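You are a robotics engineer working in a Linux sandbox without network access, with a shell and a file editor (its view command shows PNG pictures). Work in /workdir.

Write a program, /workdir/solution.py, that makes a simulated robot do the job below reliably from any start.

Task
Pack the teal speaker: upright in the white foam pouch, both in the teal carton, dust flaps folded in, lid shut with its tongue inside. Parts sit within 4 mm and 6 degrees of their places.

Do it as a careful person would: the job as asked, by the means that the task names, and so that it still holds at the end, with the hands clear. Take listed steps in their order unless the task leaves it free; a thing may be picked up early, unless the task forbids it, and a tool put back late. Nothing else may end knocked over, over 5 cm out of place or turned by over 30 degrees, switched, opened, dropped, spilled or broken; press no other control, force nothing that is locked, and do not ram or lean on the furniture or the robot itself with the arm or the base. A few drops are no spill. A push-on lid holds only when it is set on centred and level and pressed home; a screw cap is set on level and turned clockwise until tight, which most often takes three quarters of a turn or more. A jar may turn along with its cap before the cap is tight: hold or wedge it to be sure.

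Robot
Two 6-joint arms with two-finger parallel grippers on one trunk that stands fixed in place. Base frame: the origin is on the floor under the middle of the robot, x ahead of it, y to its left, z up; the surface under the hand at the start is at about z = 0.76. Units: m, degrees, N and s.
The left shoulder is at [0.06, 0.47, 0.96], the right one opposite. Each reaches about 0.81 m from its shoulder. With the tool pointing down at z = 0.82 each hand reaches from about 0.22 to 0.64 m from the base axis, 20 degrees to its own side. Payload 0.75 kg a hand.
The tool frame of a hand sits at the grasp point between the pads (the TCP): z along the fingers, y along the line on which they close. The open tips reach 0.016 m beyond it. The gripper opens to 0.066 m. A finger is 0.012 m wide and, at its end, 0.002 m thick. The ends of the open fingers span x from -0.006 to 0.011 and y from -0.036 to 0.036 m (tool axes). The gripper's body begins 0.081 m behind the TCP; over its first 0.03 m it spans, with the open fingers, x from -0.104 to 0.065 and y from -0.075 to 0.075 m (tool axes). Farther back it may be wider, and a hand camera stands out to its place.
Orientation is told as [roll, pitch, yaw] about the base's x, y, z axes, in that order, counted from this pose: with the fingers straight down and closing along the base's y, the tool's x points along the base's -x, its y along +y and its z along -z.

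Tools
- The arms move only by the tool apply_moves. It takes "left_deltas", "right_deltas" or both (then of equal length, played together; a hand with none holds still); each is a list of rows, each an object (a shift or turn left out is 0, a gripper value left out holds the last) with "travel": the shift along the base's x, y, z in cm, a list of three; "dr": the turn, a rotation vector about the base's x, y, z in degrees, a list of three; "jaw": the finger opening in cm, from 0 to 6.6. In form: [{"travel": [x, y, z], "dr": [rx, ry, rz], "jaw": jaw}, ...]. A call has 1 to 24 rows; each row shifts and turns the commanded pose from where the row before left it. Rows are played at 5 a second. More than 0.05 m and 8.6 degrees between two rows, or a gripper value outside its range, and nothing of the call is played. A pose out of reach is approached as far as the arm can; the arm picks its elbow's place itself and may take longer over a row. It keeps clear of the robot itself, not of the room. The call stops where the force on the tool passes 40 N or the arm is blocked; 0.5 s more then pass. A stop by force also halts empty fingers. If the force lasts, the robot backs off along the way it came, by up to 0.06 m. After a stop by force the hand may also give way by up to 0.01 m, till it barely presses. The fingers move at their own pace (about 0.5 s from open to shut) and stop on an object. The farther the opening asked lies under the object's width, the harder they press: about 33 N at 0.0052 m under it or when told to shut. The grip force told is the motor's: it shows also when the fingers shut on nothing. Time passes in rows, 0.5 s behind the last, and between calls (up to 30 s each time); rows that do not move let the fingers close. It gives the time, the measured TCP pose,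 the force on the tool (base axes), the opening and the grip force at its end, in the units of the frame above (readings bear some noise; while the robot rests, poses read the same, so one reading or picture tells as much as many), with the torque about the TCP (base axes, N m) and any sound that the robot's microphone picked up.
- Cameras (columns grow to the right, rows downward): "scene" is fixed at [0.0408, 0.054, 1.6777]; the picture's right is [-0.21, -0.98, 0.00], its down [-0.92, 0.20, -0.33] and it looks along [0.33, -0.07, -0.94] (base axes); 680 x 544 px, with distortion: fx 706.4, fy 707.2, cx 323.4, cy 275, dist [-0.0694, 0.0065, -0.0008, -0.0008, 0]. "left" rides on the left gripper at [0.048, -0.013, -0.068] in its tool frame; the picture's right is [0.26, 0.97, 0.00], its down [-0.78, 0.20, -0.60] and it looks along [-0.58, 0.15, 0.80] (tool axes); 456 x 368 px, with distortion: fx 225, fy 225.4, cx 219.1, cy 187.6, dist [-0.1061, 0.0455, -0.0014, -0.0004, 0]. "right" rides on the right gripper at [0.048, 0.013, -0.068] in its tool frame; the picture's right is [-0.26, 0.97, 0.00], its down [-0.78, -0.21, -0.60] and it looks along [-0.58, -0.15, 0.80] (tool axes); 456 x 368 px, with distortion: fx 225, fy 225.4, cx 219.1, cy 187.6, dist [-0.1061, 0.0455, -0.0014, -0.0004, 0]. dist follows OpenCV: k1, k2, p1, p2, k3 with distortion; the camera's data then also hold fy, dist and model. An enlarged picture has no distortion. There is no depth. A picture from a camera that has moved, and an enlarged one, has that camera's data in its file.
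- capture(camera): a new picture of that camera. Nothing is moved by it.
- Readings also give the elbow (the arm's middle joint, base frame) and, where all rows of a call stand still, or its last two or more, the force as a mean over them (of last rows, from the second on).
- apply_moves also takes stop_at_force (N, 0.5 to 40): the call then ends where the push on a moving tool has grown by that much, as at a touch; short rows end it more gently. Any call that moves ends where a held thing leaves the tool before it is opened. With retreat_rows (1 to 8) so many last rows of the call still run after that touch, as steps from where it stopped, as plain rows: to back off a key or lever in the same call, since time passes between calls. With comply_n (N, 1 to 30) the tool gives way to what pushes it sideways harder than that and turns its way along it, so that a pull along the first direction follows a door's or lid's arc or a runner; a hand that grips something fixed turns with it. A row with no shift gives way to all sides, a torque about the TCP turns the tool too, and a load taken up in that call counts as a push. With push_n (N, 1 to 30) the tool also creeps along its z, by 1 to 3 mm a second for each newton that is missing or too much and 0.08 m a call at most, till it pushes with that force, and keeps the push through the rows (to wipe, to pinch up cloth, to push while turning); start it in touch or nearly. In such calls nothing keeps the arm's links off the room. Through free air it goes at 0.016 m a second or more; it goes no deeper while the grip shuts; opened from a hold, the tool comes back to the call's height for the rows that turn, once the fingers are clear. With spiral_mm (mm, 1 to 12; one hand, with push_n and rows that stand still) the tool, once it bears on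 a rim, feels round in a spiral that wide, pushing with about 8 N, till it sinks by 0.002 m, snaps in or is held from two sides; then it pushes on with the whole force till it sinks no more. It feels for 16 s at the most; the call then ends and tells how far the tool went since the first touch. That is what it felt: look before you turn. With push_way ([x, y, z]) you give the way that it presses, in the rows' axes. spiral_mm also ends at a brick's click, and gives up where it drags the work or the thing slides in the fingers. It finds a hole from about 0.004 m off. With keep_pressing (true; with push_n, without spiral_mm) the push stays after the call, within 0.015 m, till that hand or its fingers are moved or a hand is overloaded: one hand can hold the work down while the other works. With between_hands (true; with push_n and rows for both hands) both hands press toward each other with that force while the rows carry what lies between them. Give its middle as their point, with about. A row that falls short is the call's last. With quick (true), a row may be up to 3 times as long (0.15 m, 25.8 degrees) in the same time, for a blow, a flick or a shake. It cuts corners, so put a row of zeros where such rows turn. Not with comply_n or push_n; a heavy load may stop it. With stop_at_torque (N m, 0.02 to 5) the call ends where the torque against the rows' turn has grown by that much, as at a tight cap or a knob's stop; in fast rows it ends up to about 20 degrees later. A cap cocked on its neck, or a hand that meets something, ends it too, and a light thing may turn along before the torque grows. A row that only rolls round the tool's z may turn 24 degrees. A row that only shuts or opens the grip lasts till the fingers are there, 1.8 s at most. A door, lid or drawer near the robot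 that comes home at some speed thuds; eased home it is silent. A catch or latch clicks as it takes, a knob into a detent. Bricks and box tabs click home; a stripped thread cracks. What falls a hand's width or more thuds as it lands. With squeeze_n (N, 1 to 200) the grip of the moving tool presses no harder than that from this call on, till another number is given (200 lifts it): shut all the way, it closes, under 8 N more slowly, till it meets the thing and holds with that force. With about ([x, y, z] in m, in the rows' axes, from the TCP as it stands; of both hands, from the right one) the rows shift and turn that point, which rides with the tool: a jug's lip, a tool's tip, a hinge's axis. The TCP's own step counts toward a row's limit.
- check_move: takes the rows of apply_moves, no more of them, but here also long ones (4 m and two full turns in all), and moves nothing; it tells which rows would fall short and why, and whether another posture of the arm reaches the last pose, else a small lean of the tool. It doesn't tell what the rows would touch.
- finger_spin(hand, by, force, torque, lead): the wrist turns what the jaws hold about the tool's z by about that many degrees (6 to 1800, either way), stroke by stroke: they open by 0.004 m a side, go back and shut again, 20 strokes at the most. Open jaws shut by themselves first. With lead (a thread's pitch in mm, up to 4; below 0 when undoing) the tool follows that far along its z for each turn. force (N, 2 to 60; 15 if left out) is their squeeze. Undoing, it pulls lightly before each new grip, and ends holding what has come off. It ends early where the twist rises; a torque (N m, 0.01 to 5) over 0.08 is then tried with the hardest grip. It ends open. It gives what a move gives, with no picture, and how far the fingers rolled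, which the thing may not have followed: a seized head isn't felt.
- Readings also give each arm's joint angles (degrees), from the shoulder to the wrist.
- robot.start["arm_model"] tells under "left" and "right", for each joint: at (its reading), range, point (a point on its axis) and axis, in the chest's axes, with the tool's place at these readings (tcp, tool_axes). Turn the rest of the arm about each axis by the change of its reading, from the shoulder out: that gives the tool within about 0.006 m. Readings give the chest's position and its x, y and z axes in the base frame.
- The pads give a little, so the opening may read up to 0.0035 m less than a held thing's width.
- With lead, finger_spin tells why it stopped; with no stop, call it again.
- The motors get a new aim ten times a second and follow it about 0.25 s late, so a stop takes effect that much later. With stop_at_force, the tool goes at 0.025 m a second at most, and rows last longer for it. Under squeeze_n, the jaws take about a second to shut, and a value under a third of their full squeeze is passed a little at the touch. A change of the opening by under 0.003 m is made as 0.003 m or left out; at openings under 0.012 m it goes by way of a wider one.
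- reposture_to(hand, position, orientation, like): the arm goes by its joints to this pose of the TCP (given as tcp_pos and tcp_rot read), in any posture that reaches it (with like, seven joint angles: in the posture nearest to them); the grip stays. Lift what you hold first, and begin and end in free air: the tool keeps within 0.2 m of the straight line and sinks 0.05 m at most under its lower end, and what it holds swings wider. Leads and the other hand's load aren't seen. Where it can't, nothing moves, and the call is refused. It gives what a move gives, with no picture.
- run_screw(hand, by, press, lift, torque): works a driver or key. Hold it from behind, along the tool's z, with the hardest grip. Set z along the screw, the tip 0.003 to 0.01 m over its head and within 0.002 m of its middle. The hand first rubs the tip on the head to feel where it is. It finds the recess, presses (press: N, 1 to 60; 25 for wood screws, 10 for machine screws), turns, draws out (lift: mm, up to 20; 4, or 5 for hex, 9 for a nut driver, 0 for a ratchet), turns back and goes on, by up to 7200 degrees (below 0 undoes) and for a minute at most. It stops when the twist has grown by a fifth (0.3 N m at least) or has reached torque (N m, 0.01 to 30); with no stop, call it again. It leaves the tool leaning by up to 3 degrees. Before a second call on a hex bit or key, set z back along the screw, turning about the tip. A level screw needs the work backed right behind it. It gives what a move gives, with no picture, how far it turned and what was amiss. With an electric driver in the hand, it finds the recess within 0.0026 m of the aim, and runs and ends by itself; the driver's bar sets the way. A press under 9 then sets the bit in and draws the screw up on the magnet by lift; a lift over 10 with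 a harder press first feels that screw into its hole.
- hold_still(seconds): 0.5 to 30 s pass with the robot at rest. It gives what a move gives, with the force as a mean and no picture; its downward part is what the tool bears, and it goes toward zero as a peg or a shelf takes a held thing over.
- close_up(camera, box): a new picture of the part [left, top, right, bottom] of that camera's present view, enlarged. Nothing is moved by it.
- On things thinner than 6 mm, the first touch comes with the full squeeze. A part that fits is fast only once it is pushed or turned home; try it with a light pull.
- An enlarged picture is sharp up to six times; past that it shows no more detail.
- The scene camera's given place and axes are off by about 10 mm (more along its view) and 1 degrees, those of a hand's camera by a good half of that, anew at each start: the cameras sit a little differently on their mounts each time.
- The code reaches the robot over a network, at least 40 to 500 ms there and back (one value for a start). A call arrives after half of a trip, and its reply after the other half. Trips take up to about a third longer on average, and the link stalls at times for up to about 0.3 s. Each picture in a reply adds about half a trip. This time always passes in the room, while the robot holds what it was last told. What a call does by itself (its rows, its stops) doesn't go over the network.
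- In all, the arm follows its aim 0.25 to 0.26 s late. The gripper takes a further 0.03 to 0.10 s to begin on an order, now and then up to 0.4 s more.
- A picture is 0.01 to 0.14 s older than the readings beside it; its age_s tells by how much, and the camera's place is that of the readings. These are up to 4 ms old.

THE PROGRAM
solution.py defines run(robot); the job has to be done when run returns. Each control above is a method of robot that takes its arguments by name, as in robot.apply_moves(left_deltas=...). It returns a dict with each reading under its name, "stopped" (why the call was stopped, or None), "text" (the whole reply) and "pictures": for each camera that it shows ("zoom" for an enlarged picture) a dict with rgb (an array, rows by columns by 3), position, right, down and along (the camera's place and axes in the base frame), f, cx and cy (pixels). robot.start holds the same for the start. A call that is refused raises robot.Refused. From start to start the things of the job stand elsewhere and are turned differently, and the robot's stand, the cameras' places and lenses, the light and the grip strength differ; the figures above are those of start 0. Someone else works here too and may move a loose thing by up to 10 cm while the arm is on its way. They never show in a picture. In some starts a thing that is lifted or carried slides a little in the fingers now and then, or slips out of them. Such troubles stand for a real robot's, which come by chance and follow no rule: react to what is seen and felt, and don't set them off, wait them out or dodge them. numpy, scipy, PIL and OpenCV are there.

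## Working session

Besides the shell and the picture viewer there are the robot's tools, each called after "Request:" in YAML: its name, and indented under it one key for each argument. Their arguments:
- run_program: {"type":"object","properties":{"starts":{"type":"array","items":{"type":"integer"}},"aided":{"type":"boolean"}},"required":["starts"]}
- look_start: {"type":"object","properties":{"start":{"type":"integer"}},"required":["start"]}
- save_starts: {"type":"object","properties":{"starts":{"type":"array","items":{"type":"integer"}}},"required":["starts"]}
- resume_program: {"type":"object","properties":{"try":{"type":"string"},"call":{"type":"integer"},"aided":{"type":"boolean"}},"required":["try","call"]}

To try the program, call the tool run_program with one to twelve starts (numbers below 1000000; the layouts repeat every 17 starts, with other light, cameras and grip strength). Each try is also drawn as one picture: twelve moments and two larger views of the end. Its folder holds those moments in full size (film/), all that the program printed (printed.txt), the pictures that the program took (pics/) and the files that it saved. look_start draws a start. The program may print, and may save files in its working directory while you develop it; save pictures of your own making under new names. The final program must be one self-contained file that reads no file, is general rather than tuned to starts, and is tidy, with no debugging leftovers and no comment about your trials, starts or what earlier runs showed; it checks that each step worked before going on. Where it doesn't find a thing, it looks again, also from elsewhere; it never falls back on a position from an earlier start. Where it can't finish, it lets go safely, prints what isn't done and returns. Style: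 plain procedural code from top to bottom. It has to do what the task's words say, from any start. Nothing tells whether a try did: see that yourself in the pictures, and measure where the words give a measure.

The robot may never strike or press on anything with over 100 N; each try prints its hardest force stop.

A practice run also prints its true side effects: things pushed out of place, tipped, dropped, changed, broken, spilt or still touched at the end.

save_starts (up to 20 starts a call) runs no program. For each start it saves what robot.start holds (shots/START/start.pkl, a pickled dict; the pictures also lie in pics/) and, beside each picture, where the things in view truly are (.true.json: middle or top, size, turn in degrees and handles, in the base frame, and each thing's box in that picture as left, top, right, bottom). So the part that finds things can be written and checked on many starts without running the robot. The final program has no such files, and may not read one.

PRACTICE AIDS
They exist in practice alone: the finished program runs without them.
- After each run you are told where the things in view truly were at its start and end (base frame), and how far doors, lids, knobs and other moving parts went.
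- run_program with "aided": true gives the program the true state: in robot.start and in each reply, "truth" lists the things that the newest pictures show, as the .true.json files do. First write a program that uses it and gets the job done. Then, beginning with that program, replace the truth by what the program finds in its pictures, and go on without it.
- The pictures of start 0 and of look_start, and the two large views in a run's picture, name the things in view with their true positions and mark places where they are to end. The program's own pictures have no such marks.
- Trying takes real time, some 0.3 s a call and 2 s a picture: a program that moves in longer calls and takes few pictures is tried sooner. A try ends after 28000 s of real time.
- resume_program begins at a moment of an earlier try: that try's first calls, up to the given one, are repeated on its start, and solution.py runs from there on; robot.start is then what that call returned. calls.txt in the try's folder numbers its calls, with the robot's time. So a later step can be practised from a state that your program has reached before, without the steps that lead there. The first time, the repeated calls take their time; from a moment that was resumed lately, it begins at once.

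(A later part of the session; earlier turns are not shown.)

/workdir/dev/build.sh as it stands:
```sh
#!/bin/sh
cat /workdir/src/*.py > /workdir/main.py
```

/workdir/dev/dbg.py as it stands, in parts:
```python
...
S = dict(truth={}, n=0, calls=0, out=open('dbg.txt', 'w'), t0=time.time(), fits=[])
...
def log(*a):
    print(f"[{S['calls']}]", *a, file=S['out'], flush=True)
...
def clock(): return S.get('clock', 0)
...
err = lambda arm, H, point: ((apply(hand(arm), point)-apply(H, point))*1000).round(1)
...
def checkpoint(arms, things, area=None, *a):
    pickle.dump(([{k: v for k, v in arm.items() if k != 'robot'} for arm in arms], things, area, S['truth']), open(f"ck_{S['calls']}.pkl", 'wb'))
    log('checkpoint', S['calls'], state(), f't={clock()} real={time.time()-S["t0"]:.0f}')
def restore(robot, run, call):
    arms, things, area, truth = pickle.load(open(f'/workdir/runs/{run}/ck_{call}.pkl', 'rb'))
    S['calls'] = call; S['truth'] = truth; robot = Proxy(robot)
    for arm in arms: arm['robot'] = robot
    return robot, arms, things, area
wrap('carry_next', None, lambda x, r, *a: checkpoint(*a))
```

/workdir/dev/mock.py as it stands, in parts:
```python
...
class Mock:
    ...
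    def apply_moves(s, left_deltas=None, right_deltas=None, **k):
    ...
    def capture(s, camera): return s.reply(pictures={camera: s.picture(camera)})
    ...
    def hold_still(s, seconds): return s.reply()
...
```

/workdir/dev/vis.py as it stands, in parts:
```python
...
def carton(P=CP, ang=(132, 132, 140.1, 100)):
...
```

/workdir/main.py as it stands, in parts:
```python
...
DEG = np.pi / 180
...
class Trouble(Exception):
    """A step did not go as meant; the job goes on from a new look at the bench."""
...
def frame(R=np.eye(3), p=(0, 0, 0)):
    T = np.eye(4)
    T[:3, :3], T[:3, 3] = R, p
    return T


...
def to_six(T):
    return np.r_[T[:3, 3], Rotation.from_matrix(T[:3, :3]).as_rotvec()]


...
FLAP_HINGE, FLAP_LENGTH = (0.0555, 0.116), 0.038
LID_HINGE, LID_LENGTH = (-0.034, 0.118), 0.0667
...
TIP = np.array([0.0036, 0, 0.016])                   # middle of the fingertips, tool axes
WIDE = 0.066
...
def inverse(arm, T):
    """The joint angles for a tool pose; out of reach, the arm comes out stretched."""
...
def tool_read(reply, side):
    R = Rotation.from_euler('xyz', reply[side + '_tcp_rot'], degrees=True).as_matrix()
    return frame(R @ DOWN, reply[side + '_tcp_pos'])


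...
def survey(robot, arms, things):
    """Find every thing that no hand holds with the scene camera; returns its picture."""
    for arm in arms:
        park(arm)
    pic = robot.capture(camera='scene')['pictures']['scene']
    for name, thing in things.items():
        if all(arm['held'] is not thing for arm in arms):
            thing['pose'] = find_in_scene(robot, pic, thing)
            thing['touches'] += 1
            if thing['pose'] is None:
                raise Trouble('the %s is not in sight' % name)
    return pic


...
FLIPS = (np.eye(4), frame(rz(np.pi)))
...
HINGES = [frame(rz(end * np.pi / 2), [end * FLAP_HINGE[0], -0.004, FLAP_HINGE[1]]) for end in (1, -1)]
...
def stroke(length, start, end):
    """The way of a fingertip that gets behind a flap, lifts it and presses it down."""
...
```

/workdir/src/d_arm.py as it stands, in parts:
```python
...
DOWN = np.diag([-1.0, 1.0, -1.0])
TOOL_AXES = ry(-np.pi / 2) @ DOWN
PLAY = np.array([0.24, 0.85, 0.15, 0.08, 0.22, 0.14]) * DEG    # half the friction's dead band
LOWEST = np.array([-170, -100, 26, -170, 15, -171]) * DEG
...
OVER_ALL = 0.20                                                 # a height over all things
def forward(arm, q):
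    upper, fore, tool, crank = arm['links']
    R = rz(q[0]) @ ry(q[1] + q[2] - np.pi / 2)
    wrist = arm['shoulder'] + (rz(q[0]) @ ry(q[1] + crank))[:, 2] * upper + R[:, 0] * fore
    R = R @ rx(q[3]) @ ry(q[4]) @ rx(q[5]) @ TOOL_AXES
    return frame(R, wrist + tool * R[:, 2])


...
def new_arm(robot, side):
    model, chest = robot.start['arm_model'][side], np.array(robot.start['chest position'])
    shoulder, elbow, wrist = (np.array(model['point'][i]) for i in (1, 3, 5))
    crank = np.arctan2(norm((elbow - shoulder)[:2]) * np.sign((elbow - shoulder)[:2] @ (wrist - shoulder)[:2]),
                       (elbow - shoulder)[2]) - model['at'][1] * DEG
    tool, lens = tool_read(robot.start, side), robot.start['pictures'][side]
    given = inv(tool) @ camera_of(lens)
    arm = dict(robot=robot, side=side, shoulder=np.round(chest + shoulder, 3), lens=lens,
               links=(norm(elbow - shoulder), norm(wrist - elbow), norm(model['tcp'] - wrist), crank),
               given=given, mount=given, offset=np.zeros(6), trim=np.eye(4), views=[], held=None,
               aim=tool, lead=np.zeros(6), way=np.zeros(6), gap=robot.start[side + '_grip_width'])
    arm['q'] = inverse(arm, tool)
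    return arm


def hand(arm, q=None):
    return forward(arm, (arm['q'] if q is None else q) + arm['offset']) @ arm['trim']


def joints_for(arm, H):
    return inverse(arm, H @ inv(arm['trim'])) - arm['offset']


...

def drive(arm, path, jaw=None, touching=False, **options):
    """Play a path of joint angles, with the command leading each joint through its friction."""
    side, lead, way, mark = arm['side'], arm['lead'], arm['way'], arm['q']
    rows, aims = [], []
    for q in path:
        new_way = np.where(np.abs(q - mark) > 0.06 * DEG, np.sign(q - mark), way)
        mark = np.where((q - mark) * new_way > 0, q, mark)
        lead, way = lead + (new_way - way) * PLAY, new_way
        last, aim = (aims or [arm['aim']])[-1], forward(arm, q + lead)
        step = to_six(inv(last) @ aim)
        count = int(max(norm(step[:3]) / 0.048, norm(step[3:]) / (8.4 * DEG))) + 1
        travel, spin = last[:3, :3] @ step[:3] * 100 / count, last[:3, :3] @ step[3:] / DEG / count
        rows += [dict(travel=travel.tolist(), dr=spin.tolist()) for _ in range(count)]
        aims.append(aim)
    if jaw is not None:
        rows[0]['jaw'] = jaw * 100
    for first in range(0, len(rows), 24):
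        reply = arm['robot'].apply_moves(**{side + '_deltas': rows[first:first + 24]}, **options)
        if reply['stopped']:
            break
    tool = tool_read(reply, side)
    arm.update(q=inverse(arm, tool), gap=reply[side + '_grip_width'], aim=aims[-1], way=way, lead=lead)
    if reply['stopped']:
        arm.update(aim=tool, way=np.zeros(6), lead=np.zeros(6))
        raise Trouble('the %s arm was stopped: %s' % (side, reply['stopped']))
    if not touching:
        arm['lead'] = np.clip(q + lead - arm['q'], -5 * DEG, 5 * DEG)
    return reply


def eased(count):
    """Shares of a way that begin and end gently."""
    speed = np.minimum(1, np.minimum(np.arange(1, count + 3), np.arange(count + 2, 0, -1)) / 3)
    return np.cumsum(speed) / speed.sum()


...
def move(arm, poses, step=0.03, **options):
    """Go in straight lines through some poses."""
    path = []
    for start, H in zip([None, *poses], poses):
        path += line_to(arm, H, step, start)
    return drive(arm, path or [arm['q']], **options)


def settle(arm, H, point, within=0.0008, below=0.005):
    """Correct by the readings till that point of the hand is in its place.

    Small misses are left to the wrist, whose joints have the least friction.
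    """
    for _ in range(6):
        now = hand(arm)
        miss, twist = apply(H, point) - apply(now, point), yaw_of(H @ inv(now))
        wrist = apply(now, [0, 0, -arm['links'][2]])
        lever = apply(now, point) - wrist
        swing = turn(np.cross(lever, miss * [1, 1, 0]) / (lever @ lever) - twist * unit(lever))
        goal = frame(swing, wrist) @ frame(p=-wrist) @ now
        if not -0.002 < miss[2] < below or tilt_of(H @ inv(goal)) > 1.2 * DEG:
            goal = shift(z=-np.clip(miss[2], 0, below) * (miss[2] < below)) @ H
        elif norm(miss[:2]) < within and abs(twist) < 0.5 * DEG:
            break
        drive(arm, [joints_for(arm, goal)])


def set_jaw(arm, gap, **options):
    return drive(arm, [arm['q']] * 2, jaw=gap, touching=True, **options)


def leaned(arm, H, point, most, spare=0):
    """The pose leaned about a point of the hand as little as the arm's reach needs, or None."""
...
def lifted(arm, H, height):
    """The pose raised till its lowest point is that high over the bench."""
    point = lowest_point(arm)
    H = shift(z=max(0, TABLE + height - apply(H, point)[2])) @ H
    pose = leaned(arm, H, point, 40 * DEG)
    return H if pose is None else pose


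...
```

```bash
cd /workdir; cat > dev/probe_an.py <<'EOF'
import sys, pickle; sys.path.insert(0, '/workdir')
from main import *
np.set_printoptions(precision=2, suppress=True, linewidth=220)
def load(run, k):
    data, arms = pickle.load(open(f'/workdir/runs/{run}/probe.pkl', 'rb')); a = arms[k]; side = a['side']
    A = np.array([d[0][k] for d in data]); Q = []
    for d in data:
        r = d[3]; T = tool_read(r, side); ja = np.array(r[side+'_joint angles'])[[0,1,3,4,5,6]]
        Q.append(inverse(a, T))
    return a, A/DEG, np.array(Q)/DEG, data
if __name__ == '__main__':
    a, A, Q, data = load(sys.argv[1], int(sys.argv[2]))
    print(data[5][3])
    for i in range(1, 34): print(i, 'dA', A[i]-A[i-1], 'dQ', Q[i]-Q[i-1], 'lead', A[i]-Q[i])
EOF
python3 dev/probe_an.py 013_start5 1
```

```text
{'stopped': None, 'clock': 7.4, 'left_tcp_pos': [0.4249, 0.1687, 0.9724], 'left_tcp_rot': [0.5, 0.5, 0.0], 'left_force': [-3.9, 3.7, 0.0], 'left_mean force': [-3.74, 2.44, 0.48], 'left_wrist_torque': [0.11, 0.02, 0.08], 'left_grip_width': 0.0661, 'left_finger_force': 0.0, 'left_joint angles': [39.6, 24.4, 0.0, 72.6, 0.0, 83.7, 39.5], 'left_elbow': [0.197, 0.357, 1.2088], 'right_tcp_pos': [0.4167, -0.1706, 1.0001], 'right_tcp_rot': [0.5, -0.6, -0.3], 'right_force': [8.3, 7.4, 2.4], 'right_mean force': [8.43, 7.08, 1.47], 'right_wrist_torque': [-0.02, 0.03, 0.1], 'right_grip_width': 0.0661, 'right_finger_force': 0.2, 'right_joint angles': [40.0, 21.1, 0.0, 72.4, 0.0, 85.7, 40.2], 'right_elbow': [0.1849, -0.3648, 1.218], "left joints allow a turn about the tool's z of": [210.0, -130.0], "right joints allow a turn about the tool's z of": [130.0, -210.0], 'chest position': [0.0, 0.0001, 0.96], 'chest axes': [[1.0, 0.0, 0.0], [0.0, 1.0, 0.0], [0.0, 0.0, 1.0]]}
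1 dA [0. 0. 0. 0. 0. 0.] dQ [ 0.   0.  -0.  -0.   0.  -0.1] lead [-0.2  -0.53  0.63 -0.16 -0.76 -0.08]
2 dA [ 0.39 -0.29  0.06 -0.38  0.35  0.03] dQ [-0.    0.1   0.11 -0.   -0.21 -0.2 ] lead [ 0.2  -0.92  0.58 -0.53 -0.19  0.15]
3 dA [-0.41 -0.72  0.29 -0.12 -0.07  0.38] dQ [-0.01 -0.49  0.14 -0.05  0.14 -0.  ] lead [-0.2  -1.15  0.74 -0.6  -0.4   0.54]
4 dA [ 0.02 -1.08  0.1   0.3   0.12  0.27] dQ [ 0.03 -1.47  0.53 -0.11 -0.28  0.63] lead [-0.21 -0.76  0.31 -0.19 -0.01  0.18]
5 dA [0. 0. 0. 0. 0. 0.] dQ [-0.   -0.03  0.05  0.   -0.02 -0.  ] lead [-0.21 -0.73  0.26 -0.19  0.    0.18]
6 dA [ 0.11 -0.45  0.34  0.04 -0.04  0.1 ] dQ [-0.03 -0.31  0.08  0.01  0.09  0.07] lead [-0.06 -0.87  0.53 -0.17 -0.13  0.21]
7 dA [-0.39 -0.96  0.31  0.31  0.47 -0.14] dQ [-0.11 -0.77 -0.03  0.29  0.67 -0.02] lead [-0.35 -1.06  0.86 -0.15 -0.33  0.09]
8 dA [-0.3   0.97  0.2   0.35 -0.61 -0.11] dQ [-0.19  0.01  0.66  0.15 -0.8  -0.01] lead [-0.45 -0.1   0.4   0.05 -0.15 -0.01]
9 dA [0. 0. 0. 0. 0. 0.] dQ [-0.07 -0.07  0.15  0.08 -0.14  0.02] lead [-0.38 -0.03  0.25 -0.03 -0.01 -0.03]
10 dA [ 0.48  1.61 -0.   -0.28  0.34 -0.31] dQ [ 0.02  0.75  0.13 -0.03  0.32 -0.27] lead [ 0.07  0.83  0.12 -0.28  0.02 -0.07]
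11 dA [ 0.24 -0.89 -0.32 -0.43 -0.42 -0.1 ] dQ [-0.    0.09  0.09 -0.5  -0.15 -0.17] lead [ 0.32 -0.15 -0.29 -0.21 -0.24 -0.  ]
12 dA [ 0.42  0.69  0.23 -0.1   0.04 -0.26] dQ [ 0.26 -0.05  0.07  0.08 -0.09 -0.15] lead [ 0.48  0.59 -0.14 -0.38 -0.11 -0.12]
13 dA [0. 0. 0. 0. 0. 0.] dQ [ 0.03  0.01 -0.02  0.    0.01 -0.07] lead [ 0.45  0.58 -0.12 -0.38 -0.12 -0.05]
14 dA [ 0.15 -1.02 -0.33 -0.02  0.2  -0.01] dQ [ 0.34  0.07 -0.11 -0.15  0.17  0.05] lead [ 0.27 -0.51 -0.34 -0.24 -0.08 -0.11]
15 dA [-0.58 -0.63 -0.39 -0.1  -0.32  0.08] dQ [-0.08 -0.3  -0.15  0.13 -0.18 -0.19] lead [-0.23 -0.85 -0.58 -0.48 -0.22  0.17]
16 dA [ 0.21  0.42 -0.58  0.05 -0.41 -0.28] dQ [-0.03  0.05 -0.61  0.02 -0.37 -0.04] lead [ 0.01 -0.48 -0.56 -0.44 -0.27 -0.08]
17 dA [0. 0. 0. 0. 0. 0.] dQ [-0.01 -0.03 -0.02  0.01 -0.08 -0.01] lead [ 0.02 -0.45 -0.53 -0.45 -0.18 -0.06]
18 dA [ 0.51  0.04 -0.23  0.33 -0.47  0.24] dQ [ 0.26 -0.09 -0.36  0.   -0.33  0.05] lead [ 0.26 -0.33 -0.4  -0.12 -0.33  0.13]
19 dA [ 0.02  0.97  0.08 -0.15 -0.02  0.37] dQ [ 0.06  0.15 -0.17  0.15 -0.11  0.05] lead [ 0.23  0.49 -0.16 -0.42 -0.24  0.45]
20 dA [-0.27  0.21 -0.54  0.02  0.79 -0.21] dQ [-0.02  0.1  -0.1   0.02  0.49 -0.01] lead [-0.02  0.6  -0.6  -0.42  0.05  0.26]
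21 dA [0. 0. 0. 0. 0. 0.] dQ [ 0.01  0.12 -0.23 -0.08  0.17  0.22] lead [-0.04  0.48 -0.37 -0.34 -0.12  0.04]
22 dA [ 0.51 -0.59  0.54  0.11  0.44  0.1 ] dQ [ 0.02  0.03 -0.03  0.1   0.44 -0.08] lead [ 0.45 -0.14  0.2  -0.34 -0.12  0.21]
23 dA [-0.61 -0.63  0.11 -0.08  0.35  0.06] dQ [ 0.01 -0.03  0.05 -0.26  0.45  0.03] lead [-0.17 -0.75  0.26 -0.16 -0.22  0.25]
24 dA [-0.58  1.83  0.07  0.24 -0.07  0.06] dQ [-0.49  0.09  0.36  0.13 -0.3  -0.  ] lead [-0.26  1.   -0.03 -0.05  0.01  0.31]
25 dA [0. 0. 0. 0. 0. 0.] dQ [ 0.01  0.03  0.09 -0.08 -0.05  0.02] lead [-0.27  0.97 -0.12  0.03  0.06  0.29]
26 dA [-0.4   0.11 -0.42  0.16 -0.41 -0.33] dQ [-0.31  0.45  0.02  0.17  0.04  0.09] lead [-0.37  0.63 -0.56  0.02 -0.38 -0.13]
27 dA [ 0.62  1.01  0.28  0.24  0.58 -0.37] dQ [-0.04  0.95 -0.07  0.47  0.15 -0.28] lead [ 0.29  0.69 -0.22 -0.22  0.04 -0.22]
28 dA [-0.27 -1.38  0.32  0.05  0.03 -0.31] dQ [ 0.    0.06 -0.09  0.04  0.25 -0.5 ] lead [ 0.02 -0.75  0.19 -0.21 -0.19 -0.03]
29 dA [0. 0. 0. 0. 0. 0.] dQ [ 0.   -0.   -0.02 -0.    0.02  0.  ] lead [ 0.02 -0.75  0.21 -0.21 -0.21 -0.03]
30 dA [-0.32 -0.16 -0.06  0.23 -0.38 -0.27] dQ [-0.11 -0.02  0.03  0.36 -0.04 -0.23] lead [-0.19 -0.89  0.12 -0.34 -0.55 -0.07]
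31 dA [-0.37 -0.22 -0.2   0.18 -0.18 -0.18] dQ [-0.31 -0.09  0.03  0.03 -0.21 -0.31] lead [-0.25 -1.02 -0.11 -0.19 -0.52  0.06]
32 dA [ 0.28  0.55 -0.54  0.1   0.36  0.51] dQ [-0.05 -0.04  0.01  0.03 -0.25  0.15] lead [ 0.08 -0.43 -0.66 -0.12  0.09  0.42]
33 dA [0. 0. 0. 0. 0. 0.] dQ [ 0.    0.03 -0.1  -0.    0.07  0.  ] lead [ 0.07 -0.45 -0.56 -0.12  0.02  0.42]
```

```bash
cd /workdir; cat > /tmp/an2.py <<'EOF'
import sys; sys.path.insert(0, '/workdir/dev')
from probe_an import *
allr=[]
for run in ('013_start5','013_start8','013_start0'):
  for k in (0,1):
    a, A, Q, data = load(run, k); P=[]; R=[]
    for j in range(6):
        def res(x):
            return (np.clip(Q[:-1,j], A[1:,j]-x[0]-x[1], A[1:,j]-x[0]+x[1])-Q[1:,j])[1:]
        best=min((least_squares(res,[np.mean(A[:,j]-Q[:,j]),p]) for p in (0.1,0.3,0.8)), key=lambda r:r.cost)
        P.append([*best.x, res(best.x).std()]); R.append(res(best.x))
    P=np.array(P); print(run,k,'sag',P[:,0],'play',P[:,1],'sd',P[:,2])
    mv=np.abs(np.diff(A,axis=0)).sum(1)[1:]>0
    allr.append(np.array(R).T[mv])
R=np.concatenate(allr); print(np.corrcoef(R.T))
print('same noise across runs?', np.corrcoef([r[:,4] for r in allr]))
EOF
python3 /tmp/an2.py
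```

```text
013_start5 0 sag [-0.06 -0.09 -0.76  0.06  0.47 -0.13] play [0.26 0.8  0.47 0.1  0.08 0.33] sd [0.08 0.12 0.14 0.11 0.16 0.09]
013_start5 1 sag [ 0.03 -0.11  0.   -0.26 -0.13  0.12] play [0.35 0.87 0.54 0.13 0.1  0.2 ] sd [0.06 0.1  0.11 0.11 0.15 0.09]
013_start8 0 sag [ 0.1  -0.18 -0.61 -0.06  0.37  0.07] play [0.27 0.83 0.44 0.11 0.26 0.23] sd [0.07 0.09 0.11 0.09 0.21 0.12]
013_start8 1 sag [ 0.14 -0.   -0.66 -0.5   0.22  0.22] play [0.36 0.81 0.41 0.15 0.19 0.3 ] sd [0.06 0.12 0.13 0.1  0.17 0.08]
013_start0 0 sag [ 0.08 -0.31 -0.24 -0.18  0.2   0.05] play [0.35 0.81 0.48 0.05 0.08 0.35] sd [0.06 0.09 0.08 0.1  0.16 0.07]
013_start0 1 sag [ 0.1  -0.13 -0.29 -0.33  0.1   0.12] play [0.34 0.83 0.34 0.12 0.15 0.27] sd [0.05 0.09 0.14 0.1  0.17 0.08]
[[ 1.   -0.01 -0.08 -0.39  0.13  0.26]
 [-0.01  1.   -0.48  0.17  0.41 -0.  ]
 [-0.08 -0.48  1.   -0.14 -0.47 -0.02]
 [-0.39  0.17 -0.14  1.    0.02 -0.25]
 [ 0.13  0.41 -0.47  0.02  1.    0.02]
 [ 0.26 -0.   -0.02 -0.25  0.02  1.  ]]
same noise across runs? [[ 1.   -0.03 -0.08  0.13  0.1   0.07]
 [-0.03  1.    0.08  0.18 -0.09  0.06]
 [-0.08  0.08  1.   -0.19  0.14  0.05]
 [ 0.13  0.18 -0.19  1.   -0.28  0.34]
 [ 0.1  -0.09  0.14 -0.28  1.   -0.29]
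 [ 0.07  0.06  0.05  0.34 -0.29  1.  ]]
```

```bash
cd /workdir; cat >> /tmp/an2.py <<'EOF'
print('autocorr', [round(np.mean([np.corrcoef(r[1:,j], r[:-1,j])[0,1] for r in allr]),2) for j in range(6)])
steps=[];hold=[];X=[]
for run in ('013_start5','013_start8','013_start0'):
  for k in (0,1):
    a, A, Q, data = load(run, k)
    mv=np.abs(np.diff(A,axis=0)).sum(1)[1:]>0
    T=[forward(a,q*DEG) for q in A]
    steps.append(np.array([[norm(s[:3])*1000, norm(s[3:])/DEG] for s in (to_six(inv(T[i])@T[i+1]) for i in range(1,len(T)-1))])[mv])
    idx=np.where(~mv)[0]+1
    hold.append(np.c_[Q[idx+1]-Q[idx], Q[idx]-Q[idx-1]])
steps=np.concatenate(steps); H=np.concatenate(hold)
for c in (0,1):
  for lo,hi in ((0,25),(25,50),(50,75),(75,100)):
    l,h=np.percentile(steps[:,c],[lo,hi]); m=(steps[:,c]>=l)&(steps[:,c]<=h); print(c, round(l,1), round(h,1), R[m].std(0))
print('hold: slope', [(H[:,j]@H[:,6+j]/(H[:,6+j]@H[:,6+j])).round(2) for j in range(6)], 'sd', H[:,:6].std(0))
q=A[1]*DEG; T0=forward(a,q); J=np.stack([to_six(inv(T0)@forward(a,q+1e-5*e))/1e-5 for e in np.eye(6)],1)
X=(R*DEG)@J.T*np.repeat([1000,1/DEG],3); print('cart sd', X.std(0)); print(np.corrcoef(X.T))
Ji=inv(J); print('1mm ->', np.sqrt((Ji[:,:3]**2).sum(1))*0.001/DEG, '0.1deg ->', np.sqrt((Ji[:,3:]**2).sum(1))*0.1)
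EOF
python3 /tmp/an2.py | tail -20
```

```text
 [ 0.1  -0.09  0.14 -0.28  1.   -0.29]
 [ 0.07  0.06  0.05  0.34 -0.29  1.  ]]
autocorr [np.float64(0.03), np.float64(0.06), np.float64(0.02), np.float64(0.02), np.float64(0.14), np.float64(-0.06)]
0 1.9 4.4 [0.06 0.1  0.11 0.1  0.17 0.12]
0 4.4 6.8 [0.08 0.08 0.12 0.12 0.19 0.09]
0 6.8 10.0 [0.06 0.12 0.14 0.11 0.19 0.08]
0 10.0 16.1 [0.08 0.12 0.14 0.11 0.17 0.1 ]
1 0.0 0.6 [0.06 0.11 0.12 0.1  0.19 0.08]
1 0.6 0.9 [0.06 0.08 0.13 0.12 0.16 0.11]
1 0.9 1.4 [0.08 0.11 0.11 0.12 0.19 0.11]
1 1.4 2.1 [0.08 0.13 0.15 0.1  0.17 0.1 ]
hold: slope [np.float64(0.04), np.float64(0.06), np.float64(0.21), np.float64(0.07), np.float64(0.06), np.float64(-0.01)] sd [0.03 0.06 0.09 0.06 0.1  0.05]
cart sd [0.58 0.57 0.82 0.15 0.17 0.11]
[[ 1.   -0.07  0.17  0.5   0.62 -0.28]
 [-0.07  1.   -0.18 -0.54 -0.29 -0.26]
 [ 0.17 -0.18  1.    0.48  0.58  0.04]
 [ 0.5  -0.54  0.48  1.    0.55 -0.08]
 [ 0.62 -0.29  0.58  0.55  1.    0.01]
 [-0.28 -0.26  0.04 -0.08  0.01  1.  ]]
1mm -> [0.12 0.21 0.37 0.   0.22 0.12] 0.1deg -> [0.04 0.07 0.12 0.1  0.14 0.11]
```

```bash
cd /workdir
python3 - <<'EOF'
import re
p='/workdir/src/d_arm.py'; s=open(p).read()
s=s.replace("PLAY = np.array([0.24, 0.85, 0.15, 0.08, 0.22, 0.14]) * DEG","PLAY = np.array([0.30, 0.80, 0.42, 0.09, 0.12, 0.26]) * DEG")
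s=s.replace("aim=tool, lead=np.zeros(6), way=np.zeros(6), gap","aim=tool, sag=np.zeros(6), gap")
a=s.index("def drive("); b=s.index("def eased(")
s=s[:a]+'''def drive(arm, path, jaw=None, touching=False, rest=0, **options):
    """Play a path of joint angles, then so many rows of rest.

    The command leads each moving joint by its friction, and by the sag that earlier moves showed.
    """
    side, start = arm['side'], arm['q']
    rows, aim, expected, way = [], arm['aim'], start, np.zeros(6)
    for q in path:
        gone = q - expected
        way = np.sign(gone) * ((np.abs(gone) > 0.05 * DEG) | (gone * way > 0))
        last, aim, expected = aim, forward(arm, q + arm['sag'] + way * PLAY), expected + np.abs(way) * gone
        step = to_six(inv(last) @ aim)
        count = int(max(norm(step[:3]) / 0.048, norm(step[3:]) / (8.4 * DEG))) + 1
        travel, spin = last[:3, :3] @ step[:3] * 100 / count, last[:3, :3] @ step[3:] / DEG / count
        rows += [dict(travel=travel.tolist(), dr=spin.tolist()) for _ in range(count)]
    rows += [{} for _ in range(rest if rows else max(rest, 1))]
    if jaw is not None:
        rows[0]['jaw'] = jaw * 100
    for first in range(0, len(rows), 24):
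        reply = arm['robot'].apply_moves(**{side + '_deltas': rows[first:first + 24]}, **options)
        if reply['stopped']:
            break
    tool = tool_read(reply, side)
    arm.update(q=inverse(arm, tool), gap=reply[side + '_grip_width'], aim=tool if reply['stopped'] else aim)
    if reply['stopped']:
        raise Trouble('the %s arm was stopped: %s' % (side, reply['stopped']))
    if not touching:
        trust = np.interp(np.abs(expected - start).max(), [2 * DEG, 20 * DEG], [0.5, 0.9])
        arm['sag'] = np.clip(arm['sag'] + trust * (expected - arm['q']), -3 * DEG, 3 * DEG)
    return reply


'''+s[b:]
s=s.replace("    return drive(arm, path or [arm['q']], **options)","    return drive(arm, path, **options)")
s=s.replace("        drive(arm, [joints_for(arm, goal)])","        drive(arm, [joints_for(arm, goal)], rest=1)")
s=s.replace("drive(arm, [arm['q']] * 2, jaw=gap, touching=True, **options)","drive(arm, [], jaw=gap, touching=True, rest=2, **options)")
open(p,'w').write(s)
p='/workdir/dev/dbg.py'; s=open(p).read()
s=s.replace("    for arm in arms: arm['robot'] = robot\n","    for arm in arms:\n        arm['robot'] = robot\n        if 'sag' not in arm: arm['sag'] = arm['lead']-arm['way']*PLAY\n")
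open(p,'w').write(s)
EOF
sh dev/build.sh
cat > solution.py <<'EOF'
import sys; sys.path.insert(0, '/workdir/dev')
from dbg import *
def run(robot):
    robot, arms, things, area = restore(robot, '012_start5', 156)
    arm = arms[0]; carton = things['carton']
    def see(tag, H=None, tip=TIP):
        r = robot.capture(camera='left'); t = S['truth']
        log(tag, None if H is None else err(arm, H, tip), 'F', S.get('F'), 'car', (np.array(t['carton']['centre'])*1000).round(), t['carton']['yaw'], 't', t['carton'].get('tilt'), [t[k]['now'] for k in ('f+', 'f-', 'lid', 'tongue')])
    def poses_for(part, way, gaps):
        hinge, best = carton['pose'] @ HINGES[part], (np.inf, None)
        for flip, side in zip(FLIPS, (-1, 1)):
            poses = [leaned(arm, hinge @ frame(flip[:3, :3] @ DOWN, p) @ frame(p=-TIP-[0, side*g/2, 0]), TIP, 25 * DEG) for p, g in zip(way, gaps)]
            if all(H is not None for H in poses):
                spins = np.array([joints_for(arm, H)[5] for H in poses])
                best = min(best, (np.abs(spins).max(), poses), key=lambda e: e[0])
        return best[1]
    def play(poses, n, tag):
        for idx in np.array_split(np.arange(len(poses)), n):
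            r = drive(arm, [joints_for(arm, poses[i]) for i in idx], touching=True); S['F'] = r['left_force']; see(tag, poses[idx[-1]])
    for part, wait in ((0, 4), (1, 0)):
        way = stroke(FLAP_LENGTH, 135*DEG, 0); poses = poses_for(part, way, [0.036]*len(way))
        move(arm, [lifted(arm, hand(arm), OVER_ALL), lifted(arm, poses[0], OVER_ALL), poses[0]], jaw=0.036)
        settle(arm, poses[0], TIP, within=0.001); see('start')
        play(poses[1:], 3, f'flap{part}')
        if wait: robot.hold_still(seconds=wait); see('held')
        move(arm, [lifted(arm, hand(arm), OVER_ALL)]); see('up')
    checkpoint(arms, things)
    way = stroke(LID_LENGTH, 155*DEG, 0); poses = poses_for(2, way, [WIDE]*len(way))
    move(arm, [lifted(arm, poses[0], OVER_ALL), poses[0]], jaw=WIDE)
    settle(arm, poses[0], TIP, within=0.001); see('start')
    play(poses[1:], 12, 'lid')
    move(arm, [lifted(arm, hand(arm), OVER_ALL)]); see('up')
    checkpoint(arms, things)
EOF
python3 - <<'EOF'
import sys; sys.path.insert(0,'/workdir')
from main import *
np.set_printoptions(precision=1, suppress=True, linewidth=200)
print(np.array(stroke(LID_LENGTH,155*DEG,0))[:,1:].T*1000); print(np.array(stroke(FLAP_LENGTH,135*DEG,0))[:,1:].T*1000)
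EOF
```

```text
[[-68.5 -60.5 -58.2 -55.6 -52.6 -49.4 -45.9 -42.2 -38.2 -34.  -29.6 -25.  -20.3 -15.5 -10.6  -5.7  -0.7   0.    4.1   8.2  12.2  16.1  20.   23.7  27.4  30.8  34.1  37.2  40.1  42.8  45.2  47.4
   49.3  50.9  52.3  53.3  54.1  54.5  54.7]
 [  4.8   4.8  10.   15.1  19.9  24.4  28.8  32.8  36.6  40.   43.2  46.   48.4  50.5  52.2  53.6  54.6  54.7  54.5  54.1  53.3  52.3  50.9  49.3  47.4  45.2  42.8  40.1  37.2  34.1  30.8  27.3
   23.7  20.   16.1  12.2   8.2   4.1   0. ]]
[[-34.9 -26.9 -23.1 -19.  -14.5  -9.7  -4.8   0.    3.4   6.7   9.9  13.   15.8  18.4  20.6  22.5  24.   25.1  25.8  26. ]
 [  7.    7.   11.6  15.7  19.2  22.1  24.4  26.   25.8  25.1  24.   22.5  20.6  18.4  15.8  13.    9.9   6.7   3.4   0. ]]
```

Request:
resume_program:
  try: "012_start5"
  call: 156
  aided: true

```text
start 5: the program ran to its end; ended at 368 s after 55 calls; force stops 0; side effects: none; picture: runs/014_start5/film.png
truly, at the start (base frame, m): teal carton middle [0.398, 0.143, 0.819], turned 32.0 degrees; white foam pouch middle [0.481, -0.149, 0.805], turned -92.0 degrees; teal speaker middle [0.348, -0.042, 0.808], turned 95.0 degrees; left teal dust flap middle [0.456, 0.177, 0.889], turned to 132.0 degrees (shut 0.0, open 90.0); right teal dust flap middle [0.342, 0.106, 0.889], turned to 132.0 degrees (shut 0.0, open 90.0); tongue of the teal carton middle [0.44, 0.076, 0.926], turned to 100.0 degrees (shut 90.0, open 0.0); teal carton lid middle [0.429, 0.093, 0.899], turned to 140.1 degrees (shut 0.0, open 90.0); power key middle [0.612, -0.064, 0.846], slid to -0.0 (shut 0.0, open 0.002); volume knob middle [0.613, -0.037, 0.85], turned to 60.0 degrees (shut 0.0, open 120.0); volume knob middle [0.615, -0.157, 0.85], turned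 to 60.0 degrees (shut 0.0, open 120.0); volume knob middle [0.604, 0.083, 0.85], turned to 60.0 degrees (shut 0.0, open 120.0); carrying strap middle [0.605, -0.106, 0.809], turned to -0.0 degrees (shut 0.0, open 180.0); power key middle [0.617, -0.184, 0.846], slid to -0.0 (shut 0.0, open 0.002); portable speaker middle [0.61, -0.061, 0.802], turned -96.0 degrees; right dust flap middle [0.671, 0.268, 0.894], turned to 90.0 degrees (shut 0.0, open 90.0); power key middle [0.607, 0.056, 0.846], slid to -0.0 (shut 0.0, open 0.002)
truly, at the end (base frame, m): teal carton middle [0.357, 0.148, 0.819], turned 25.0 degrees; white foam pouch middle [0.355, 0.145, 0.809], turned 25.0 degrees; teal speaker middle [0.355, 0.144, 0.816], turned 24.0 degrees; tongue of the teal carton middle [0.37, 0.122, 0.943], turned to 100.6 degrees (shut 90.0, open 0.0); teal carton lid middle [0.372, 0.116, 0.911], turned to 92.1 degrees (shut 0.0, open 90.0); left teal dust flap middle [0.396, 0.164, 0.887], turned to 37.3 degrees (shut 0.0, open 90.0); right teal dust flap middle [0.319, 0.128, 0.888], turned to 41.4 degrees (shut 0.0, open 90.0); check scale tare button middle [0.324, -0.435, 0.779], slid to -0.0 (shut 0.0, open 0.002); volume knob middle [0.604, 0.083, 0.85], turned to 60.0 degrees (shut 0.0, open 120.0); power key middle [0.607, 0.056, 0.846], slid to -0.0 (shut 0.0, open 0.002); check scale middle [0.41, -0.38, 0.769], turned -90.0 degrees; portable speaker middle [0.605, 0.059, 0.802], turned -86.0 degrees; left dust flap middle [0.673, 0.156, 0.894], turned to 90.0 degrees (shut 0.0, open 90.0); right dust flap middle [0.671, 0.268, 0.894], turned to 90.0 degrees (shut 0.0, open 90.0); tuck flap middle [0.703, 0.213, 0.952], turned to 12.0 degrees (shut 90.0,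 open 0.0); carrying strap middle [0.608, 0.014, 0.809], turned to -0.0 degrees (shut 0.0, open 180.0)
truly, parts that move: left teal dust flap turns from 0 (shut) to 90 (open) degrees: 132 at the start, -0 to 133.1 on the way, 37.3 at the end; right teal dust flap turns from 0 (shut) to 90 (open) degrees: 132 at the start, -0 to 133 on the way, 41.4 at the end; tongue of the teal carton turns from 90 (shut) to 0 (open) degrees: 100 at the start, 100 to 100.6 on the way, 100.6 at the end; teal carton lid turns from 0 (shut) to 90 (open) degrees: 140.1 at the start, 79 to 170 on the way, 92.1 at the end; power key slides from 0 (shut) to 2 (open) mm: -0 at the start, -0 to -0 on the way, -0 at the end; volume knob turns from 0 (shut) to 120 (open) degrees: 60 at the start, 60 to 60 on the way, 60 at the end; volume knob turns from 0 (shut) to 120 (open) degrees: 60 at the start, 60 to 60 on the way, 60 at the end; volume knob turns from 0 (shut) to 120 (open) degrees: 60 at the start, 60 to 60 on the way, 60 at the end
```

```bash
cd /workdir; ls runs | tail -3; cut -c1-200 runs/014_start5/dbg.txt
```

```text
013_start5
013_start8
014_start5
[159]   settle [-2.9  0.7 -1.7] [-1.7 -1.5 -2.2] [ 0.1 -0.3 -2.2] turn [-0.   0.2  0.2]
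[160] start None F None car [358. 148. 819.] 25.0 t 0 [133.1, 133.0, 152.2, 100.4]
[162] flap0 [ 1.5 -0.   2. ] F [6.9, -5.9, -1.5] car [358. 148. 819.] 25.0 t 0 [90.9, 133.0, 152.3, 100.4]
[164] flap0 [0.8 0.6 0.9] F [2.7, -1.7, 0.2] car [358. 148. 819.] 25.0 t 0 [43.3, 133.0, 152.3, 100.4]
[165]   ! apply_moves None heard: thud
[166] flap0 [ 1.2 -0.   2.4] F [1.9, 0.6, 4.5] car [358. 148. 819.] 25.0 t 0 [-0.0, 133.0, 152.3, 100.4]
[168] held None F [1.9, 0.6, 4.5] car [358. 148. 819.] 25.0 t 0 [-0.0, 133.0, 152.4, 100.4]
[170] up None F [1.9, 0.6, 4.5] car [358. 148. 819.] 25.0 t 0 [35.6, 133.0, 152.5, 100.4]
[171]   settle [-0.2  0.6 -0.6] turn [-0.2 -0.2 -0. ]
[172] start None F [1.9, 0.6, 4.5] car [358. 148. 819.] 25.0 t 0 [35.6, 133.0, 152.5, 100.4]
[174] flap1 [0.4 1.  0.5] F [-5.4, 4.9, -0.7] car [358. 148. 819.] 25.0 t 0 [35.7, 85.3, 152.5, 100.4]
[176] flap1 [1.9 0.2 1.2] F [-2.2, 1.9, 1.0] car [358. 148. 819.] 25.0 t 0 [35.9, 38.1, 152.5, 100.5]
[177]   ! apply_moves None heard: thud
[178] flap1 [0.1 1.4 2.5] F [-0.4, -0.5, 6.6] car [358. 148. 819.] 25.0 t 0 [36.0, -0.0, 152.6, 100.5]
[180] up None F [-0.4, -0.5, 6.6] car [358. 148. 819.] 25.0 t 0 [36.1, 41.0, 152.7, 100.5]
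[180] checkpoint 180 car [358, 148, 819] 25.0 t0 f+ 36.1 f- 41.0 lid 152.7 pou [355, 147, 809] 23.0 t0 spe [353, 148, 816] 21.0 t0 tongue 100.5 t=329.5 real=842
[184]   settle [ 2.3  2.4 -2.8] [ 2.6  1.9 -2.6] [ 1.8  1.8 -2.5] [-0.4  0.4 -2.2] turn [ 0.1 -0.4 -0.2]
[185] start None F [-0.4, -0.5, 6.6] car [358. 148. 819.] 25.0 t 0 [36.3, 41.2, 170.0, 100.5]
[187] lid [-2.5 -3.1 -0.3] F [5.8, -8.6, -1.4] car [357. 148. 819.] 25.0 t 0 [36.4, 41.4, 147.9, 100.5]
[189] lid [-2.1 -3.  -0.5] F [6.6, -8.1, -1.4] car [357. 148. 819.] 25.0 t 0 [36.5, 41.5, 128.7, 100.5]
[191] lid [-1.2 -3.6  0.3] F [6.1, -8.7, -0.9] car [357. 148. 819.] 25.0 t 0 [36.6, 41.6, 116.2, 100.5]
[193] lid [-0.9 -4.   1.9] F [6.3, -7.1, 0.6] car [357. 148. 819.] 25.0 t 0 [36.7, 41.7, 102.2, 100.5]
[195] lid [-1.6 -3.3  2.1] F [5.9, -7.8, -0.2] car [357. 148. 819.] 25.0 t 0 [36.8, 41.8, 92.2, 100.5]
[197] lid [-1.6 -3.8  2.1] F [4.4, -7.4, 0.8] car [357. 148. 819.] 25.0 t 0 [36.8, 41.9, 79.8, 100.5]
[199] lid [-1.2 -4.7  3.6] F [5.0, -7.2, 0.0] car [356. 151. 821.] 25.0 t 4 [36.9, 41.8, 79.0, 100.5]
[201] lid [-1.6 -4.9  5.2] F [5.6, -7.3, 0.7] car [354. 156. 823.] 25.0 t 8 [37.0, 41.6, 79.0, 100.5]
[203] lid [-2.  -3.9  5.2] F [5.2, -6.4, 0.1] car [351. 161. 825.] 25.0 t 13 [37.1, 41.4, 79.0, 100.5]
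[205] lid [-1.6 -3.4  5.5] F [5.0, -6.6, -0.5] car [349. 166. 827.] 25.0 t 18 [37.2, 41.3, 79.0, 100.5]
[207] lid [-2.  -4.   2.2] F [-0.2, -1.1, 2.9] car [346. 172. 828.] 25.0 t 23 [37.3, 41.4, 86.0, 100.5]
[209] lid [-1.4 -2.6  2.2] F [-1.0, -1.1, 3.5] car [344. 177. 828.] 25.0 t 27 [37.4, 41.5, 88.5, 100.5]
[211] up None F [-1.0, -1.1, 3.5] car [357. 148. 819.] 25.0 t 0 [37.3, 41.4, 92.1, 100.6]
[211] checkpoint 211 car [357, 148, 819] 25.0 t0 f+ 37.3 f- 41.4 lid 92.1 pou [355, 145, 809] 25.0 t0 spe [355, 144, 816] 24.0 t0 tongue 100.6 t=366.8 real=1062
```

View /workdir/runs/014_start5/film.png

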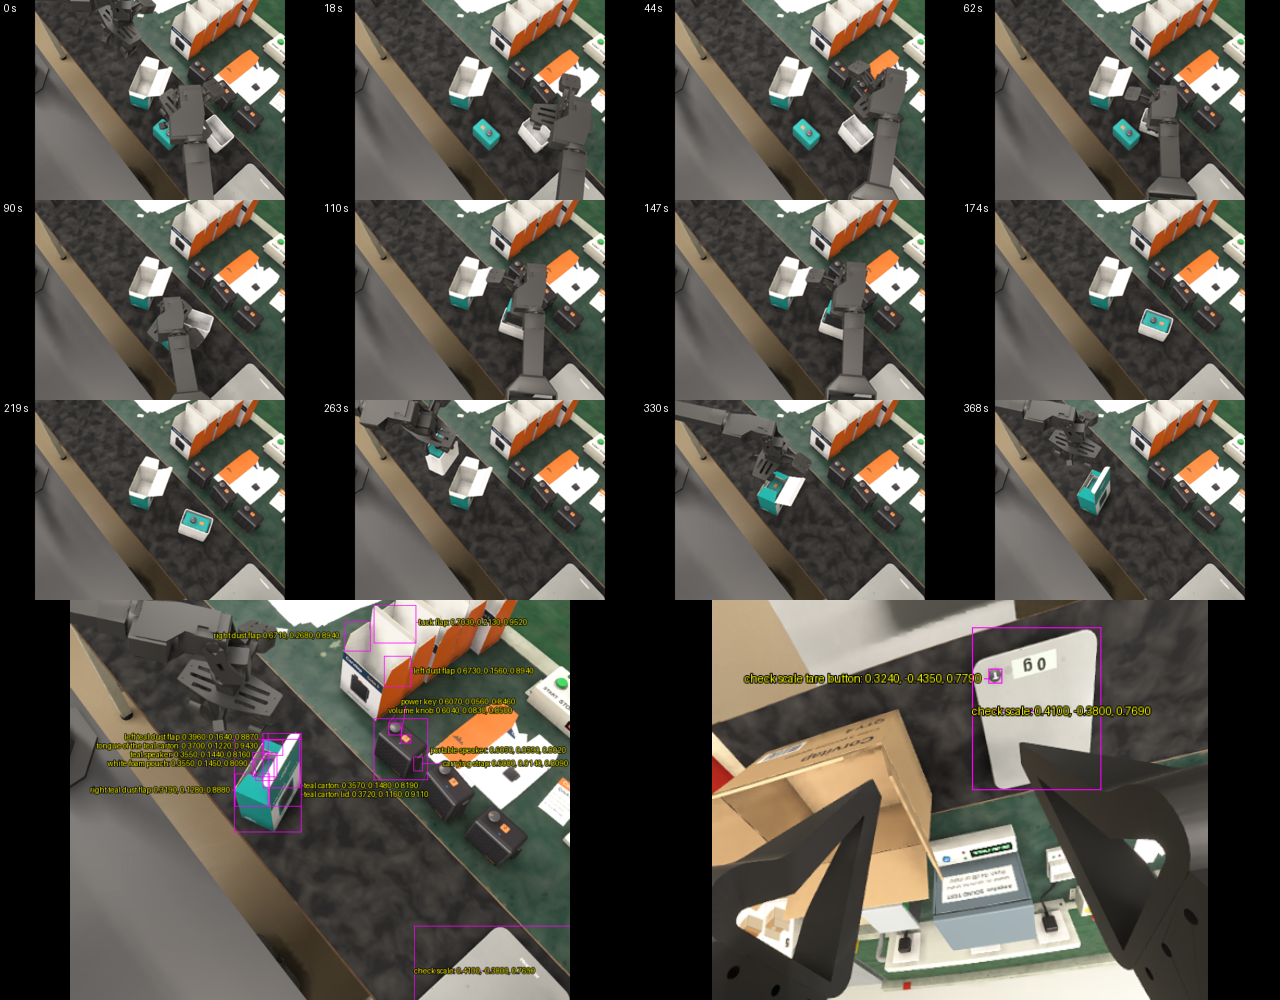

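```bash
cd /workdir
cat > dev/exp.py <<'EOF'
from dbg import *
class X:
    def __init__(s, robot, run='012_start5', call=156):
        s.robot, s.arms, s.things, s.area = restore(robot, run, call); s.arm = s.arms[0]; s.carton = s.things['carton']
    def see(s, tag, H=None, tip=TIP):
        s.robot.capture(camera='left'); t = S['truth']
        log(tag, f't={clock()}', None if H is None else err(s.arm, H, tip), 'F', S.get('F'), 'car', (np.array(t['carton']['centre'])*1000).round(), t['carton']['yaw'], 't', t['carton'].get('tilt'), [t[k]['now'] for k in ('f+', 'f-', 'lid', 'tongue')])
    def poses_for(s, hinge, way, gap):
        arm = s.arm; hinge, best = s.carton['pose'] @ hinge, (np.inf, None)
        for flip, side in zip(FLIPS, (-1, 1)):
            poses = [leaned(arm, hinge @ frame(flip[:3, :3] @ DOWN, p) @ frame(p=-TIP-[0, side*gap/2, 0]), TIP, 25 * DEG) for p in way]
            if all(H is not None for H in poses):
                best = min(best, (np.abs([joints_for(arm, H)[5] for H in poses]).max(), poses), key=lambda e: e[0])
        return best[1]
    def play(s, poses, n, tag):
        for idx in np.array_split(np.arange(len(poses)), n):
            r = drive(s.arm, [joints_for(s.arm, poses[i]) for i in idx], touching=True); S['F'] = r['left_force']; s.see(tag, poses[idx[-1]])
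    def up(s, h=OVER_ALL): move(s.arm, [lifted(s.arm, hand(s.arm), h)]); s.see('up')
    def flaps(s):
        arm = s.arm
        for part in (0, 1):
            poses = s.poses_for(HINGES[part], stroke(FLAP_LENGTH, 135*DEG, 0), 0.036)
            move(arm, [lifted(arm, hand(arm), OVER_ALL), lifted(arm, poses[0], OVER_ALL), poses[0]], jaw=0.036)
            settle(arm, poses[0], TIP, within=0.002)
            drive(arm, [joints_for(arm, H) for H in poses[1:]], touching=True)
        s.up(0.16)
EOF
cat > solution.py <<'EOF'
import sys; sys.path.insert(0, '/workdir/dev')
from exp import *
def run(robot):
    x = X(robot); arm = x.arm; x.flaps()
    top, down = x.poses_for(HINGES[0], [[0, 0.0555, 0.04], [0, 0.0555, -0.001]], 0)
    move(arm, [top], jaw=0.064); settle(arm, top, TIP)
    for wait in (5, 15, 30, 30):
        move(arm, [down], step=0.012, touching=True); x.see('down', down)
        x.robot.hold_still(seconds=wait)
        move(arm, [top], step=0.015); x.see(f'after {wait}')
    x.robot.hold_still(seconds=10); x.see('later')
    checkpoint(x.arms, x.things)
EOF
```

```text
(no output)
```

Request:
resume_program:
  try: "012_start5"
  call: 156
  aided: true

```text
start 5: the program ran to its end; ended at 436 s after 34 calls; force stops 0; side effects: none; picture: runs/015_start5/film.png
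truly, at the start (base frame, m): teal carton middle [0.398, 0.143, 0.819], turned 32.0 degrees; white foam pouch middle [0.481, -0.149, 0.805], turned -92.0 degrees; teal speaker middle [0.348, -0.042, 0.808], turned 95.0 degrees; left teal dust flap middle [0.456, 0.177, 0.889], turned to 132.0 degrees (shut 0.0, open 90.0); right teal dust flap middle [0.342, 0.106, 0.889], turned to 132.0 degrees (shut 0.0, open 90.0); tongue of the teal carton middle [0.44, 0.076, 0.926], turned to 100.0 degrees (shut 90.0, open 0.0); teal carton lid middle [0.429, 0.093, 0.899], turned to 140.1 degrees (shut 0.0, open 90.0); power key middle [0.612, -0.064, 0.846], slid to -0.0 (shut 0.0, open 0.002); volume knob middle [0.613, -0.037, 0.85], turned to 60.0 degrees (shut 0.0, open 120.0); volume knob middle [0.615, -0.157, 0.85], turned to 60.0 degrees (shut 0.0, open 120.0); volume knob middle [0.604, 0.083, 0.85], turned to 60.0 degrees (shut 0.0, open 120.0); carrying strap middle [0.605, -0.106, 0.809], turned to -0.0 degrees (shut 0.0, open 180.0); power key middle [0.617, -0.184, 0.846], slid to -0.0 (shut 0.0, open 0.002); portable speaker middle [0.61, -0.061, 0.802], turned -96.0 degrees; right dust flap middle [0.671, 0.268, 0.894], turned to 90.0 degrees (shut 0.0, open 90.0); power key middle [0.607, 0.056, 0.846], slid to -0.0 (shut 0.0, open 0.002)
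truly, at the end (base frame, m): teal carton middle [0.359, 0.147, 0.819], turned 25.0 degrees; white foam pouch middle [0.356, 0.146, 0.809], turned 23.0 degrees; teal speaker middle [0.354, 0.147, 0.816], turned 21.0 degrees; right teal dust flap middle [0.322, 0.128, 0.886], turned to 34.4 degrees (shut 0.0, open 90.0); left teal dust flap middle [0.397, 0.163, 0.886], turned to 34.4 degrees (shut 0.0, open 90.0); teal carton lid middle [0.386, 0.089, 0.893], turned to 154.0 degrees (shut 0.0, open 90.0); tongue of the teal carton middle [0.397, 0.066, 0.914], turned to 100.6 degrees (shut 90.0, open 0.0); volume knob middle [0.604, 0.083, 0.85], turned to 60.0 degrees (shut 0.0, open 120.0); power key middle [0.607, 0.056, 0.846], slid to -0.0 (shut 0.0, open 0.002); portable speaker middle [0.605, 0.059, 0.802], turned -86.0 degrees; check scale tare button middle [0.324, -0.435, 0.779], slid to -0.0 (shut 0.0, open 0.002); carrying strap middle [0.608, 0.014, 0.809], turned to -0.0 degrees (shut 0.0, open 180.0); left dust flap middle [0.673, 0.156, 0.894], turned to 90.0 degrees (shut 0.0, open 90.0); volume knob middle [0.613, -0.037, 0.85], turned to 60.0 degrees (shut 0.0, open 120.0); power key middle [0.612, -0.064, 0.846], slid to -0.0 (shut 0.0, open 0.002); right dust flap middle [0.671, 0.268, 0.894], turned to 90.0 degrees (shut 0.0, open 90.0)
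truly, parts that move: left teal dust flap turns from 0 (shut) to 90 (open) degrees: 132 at the start, -0 to 133.1 on the way, 34.4 at the end; right teal dust flap turns from 0 (shut) to 90 (open) degrees: 132 at the start, -0 to 133 on the way, 34.4 at the end; tongue of the teal carton turns from 90 (shut) to 0 (open) degrees: 100 at the start, 100 to 100.6 on the way, 100.6 at the end; teal carton lid turns from 0 (shut) to 90 (open) degrees: 140.1 at the start, 140.1 to 154 on the way, 154 at the end; power key slides from 0 (shut) to 2 (open) mm: -0 at the start, -0 to -0 on the way, -0 at the end; volume knob turns from 0 (shut) to 120 (open) degrees: 60 at the start, 60 to 60 on the way, 60 at the end; volume knob turns from 0 (shut) to 120 (open) degrees: 60 at the start, 60 to 60 on the way, 60 at the end; volume knob turns from 0 (shut) to 120 (open) degrees: 60 at the start, 60 to 60 on the way, 60 at the end
```

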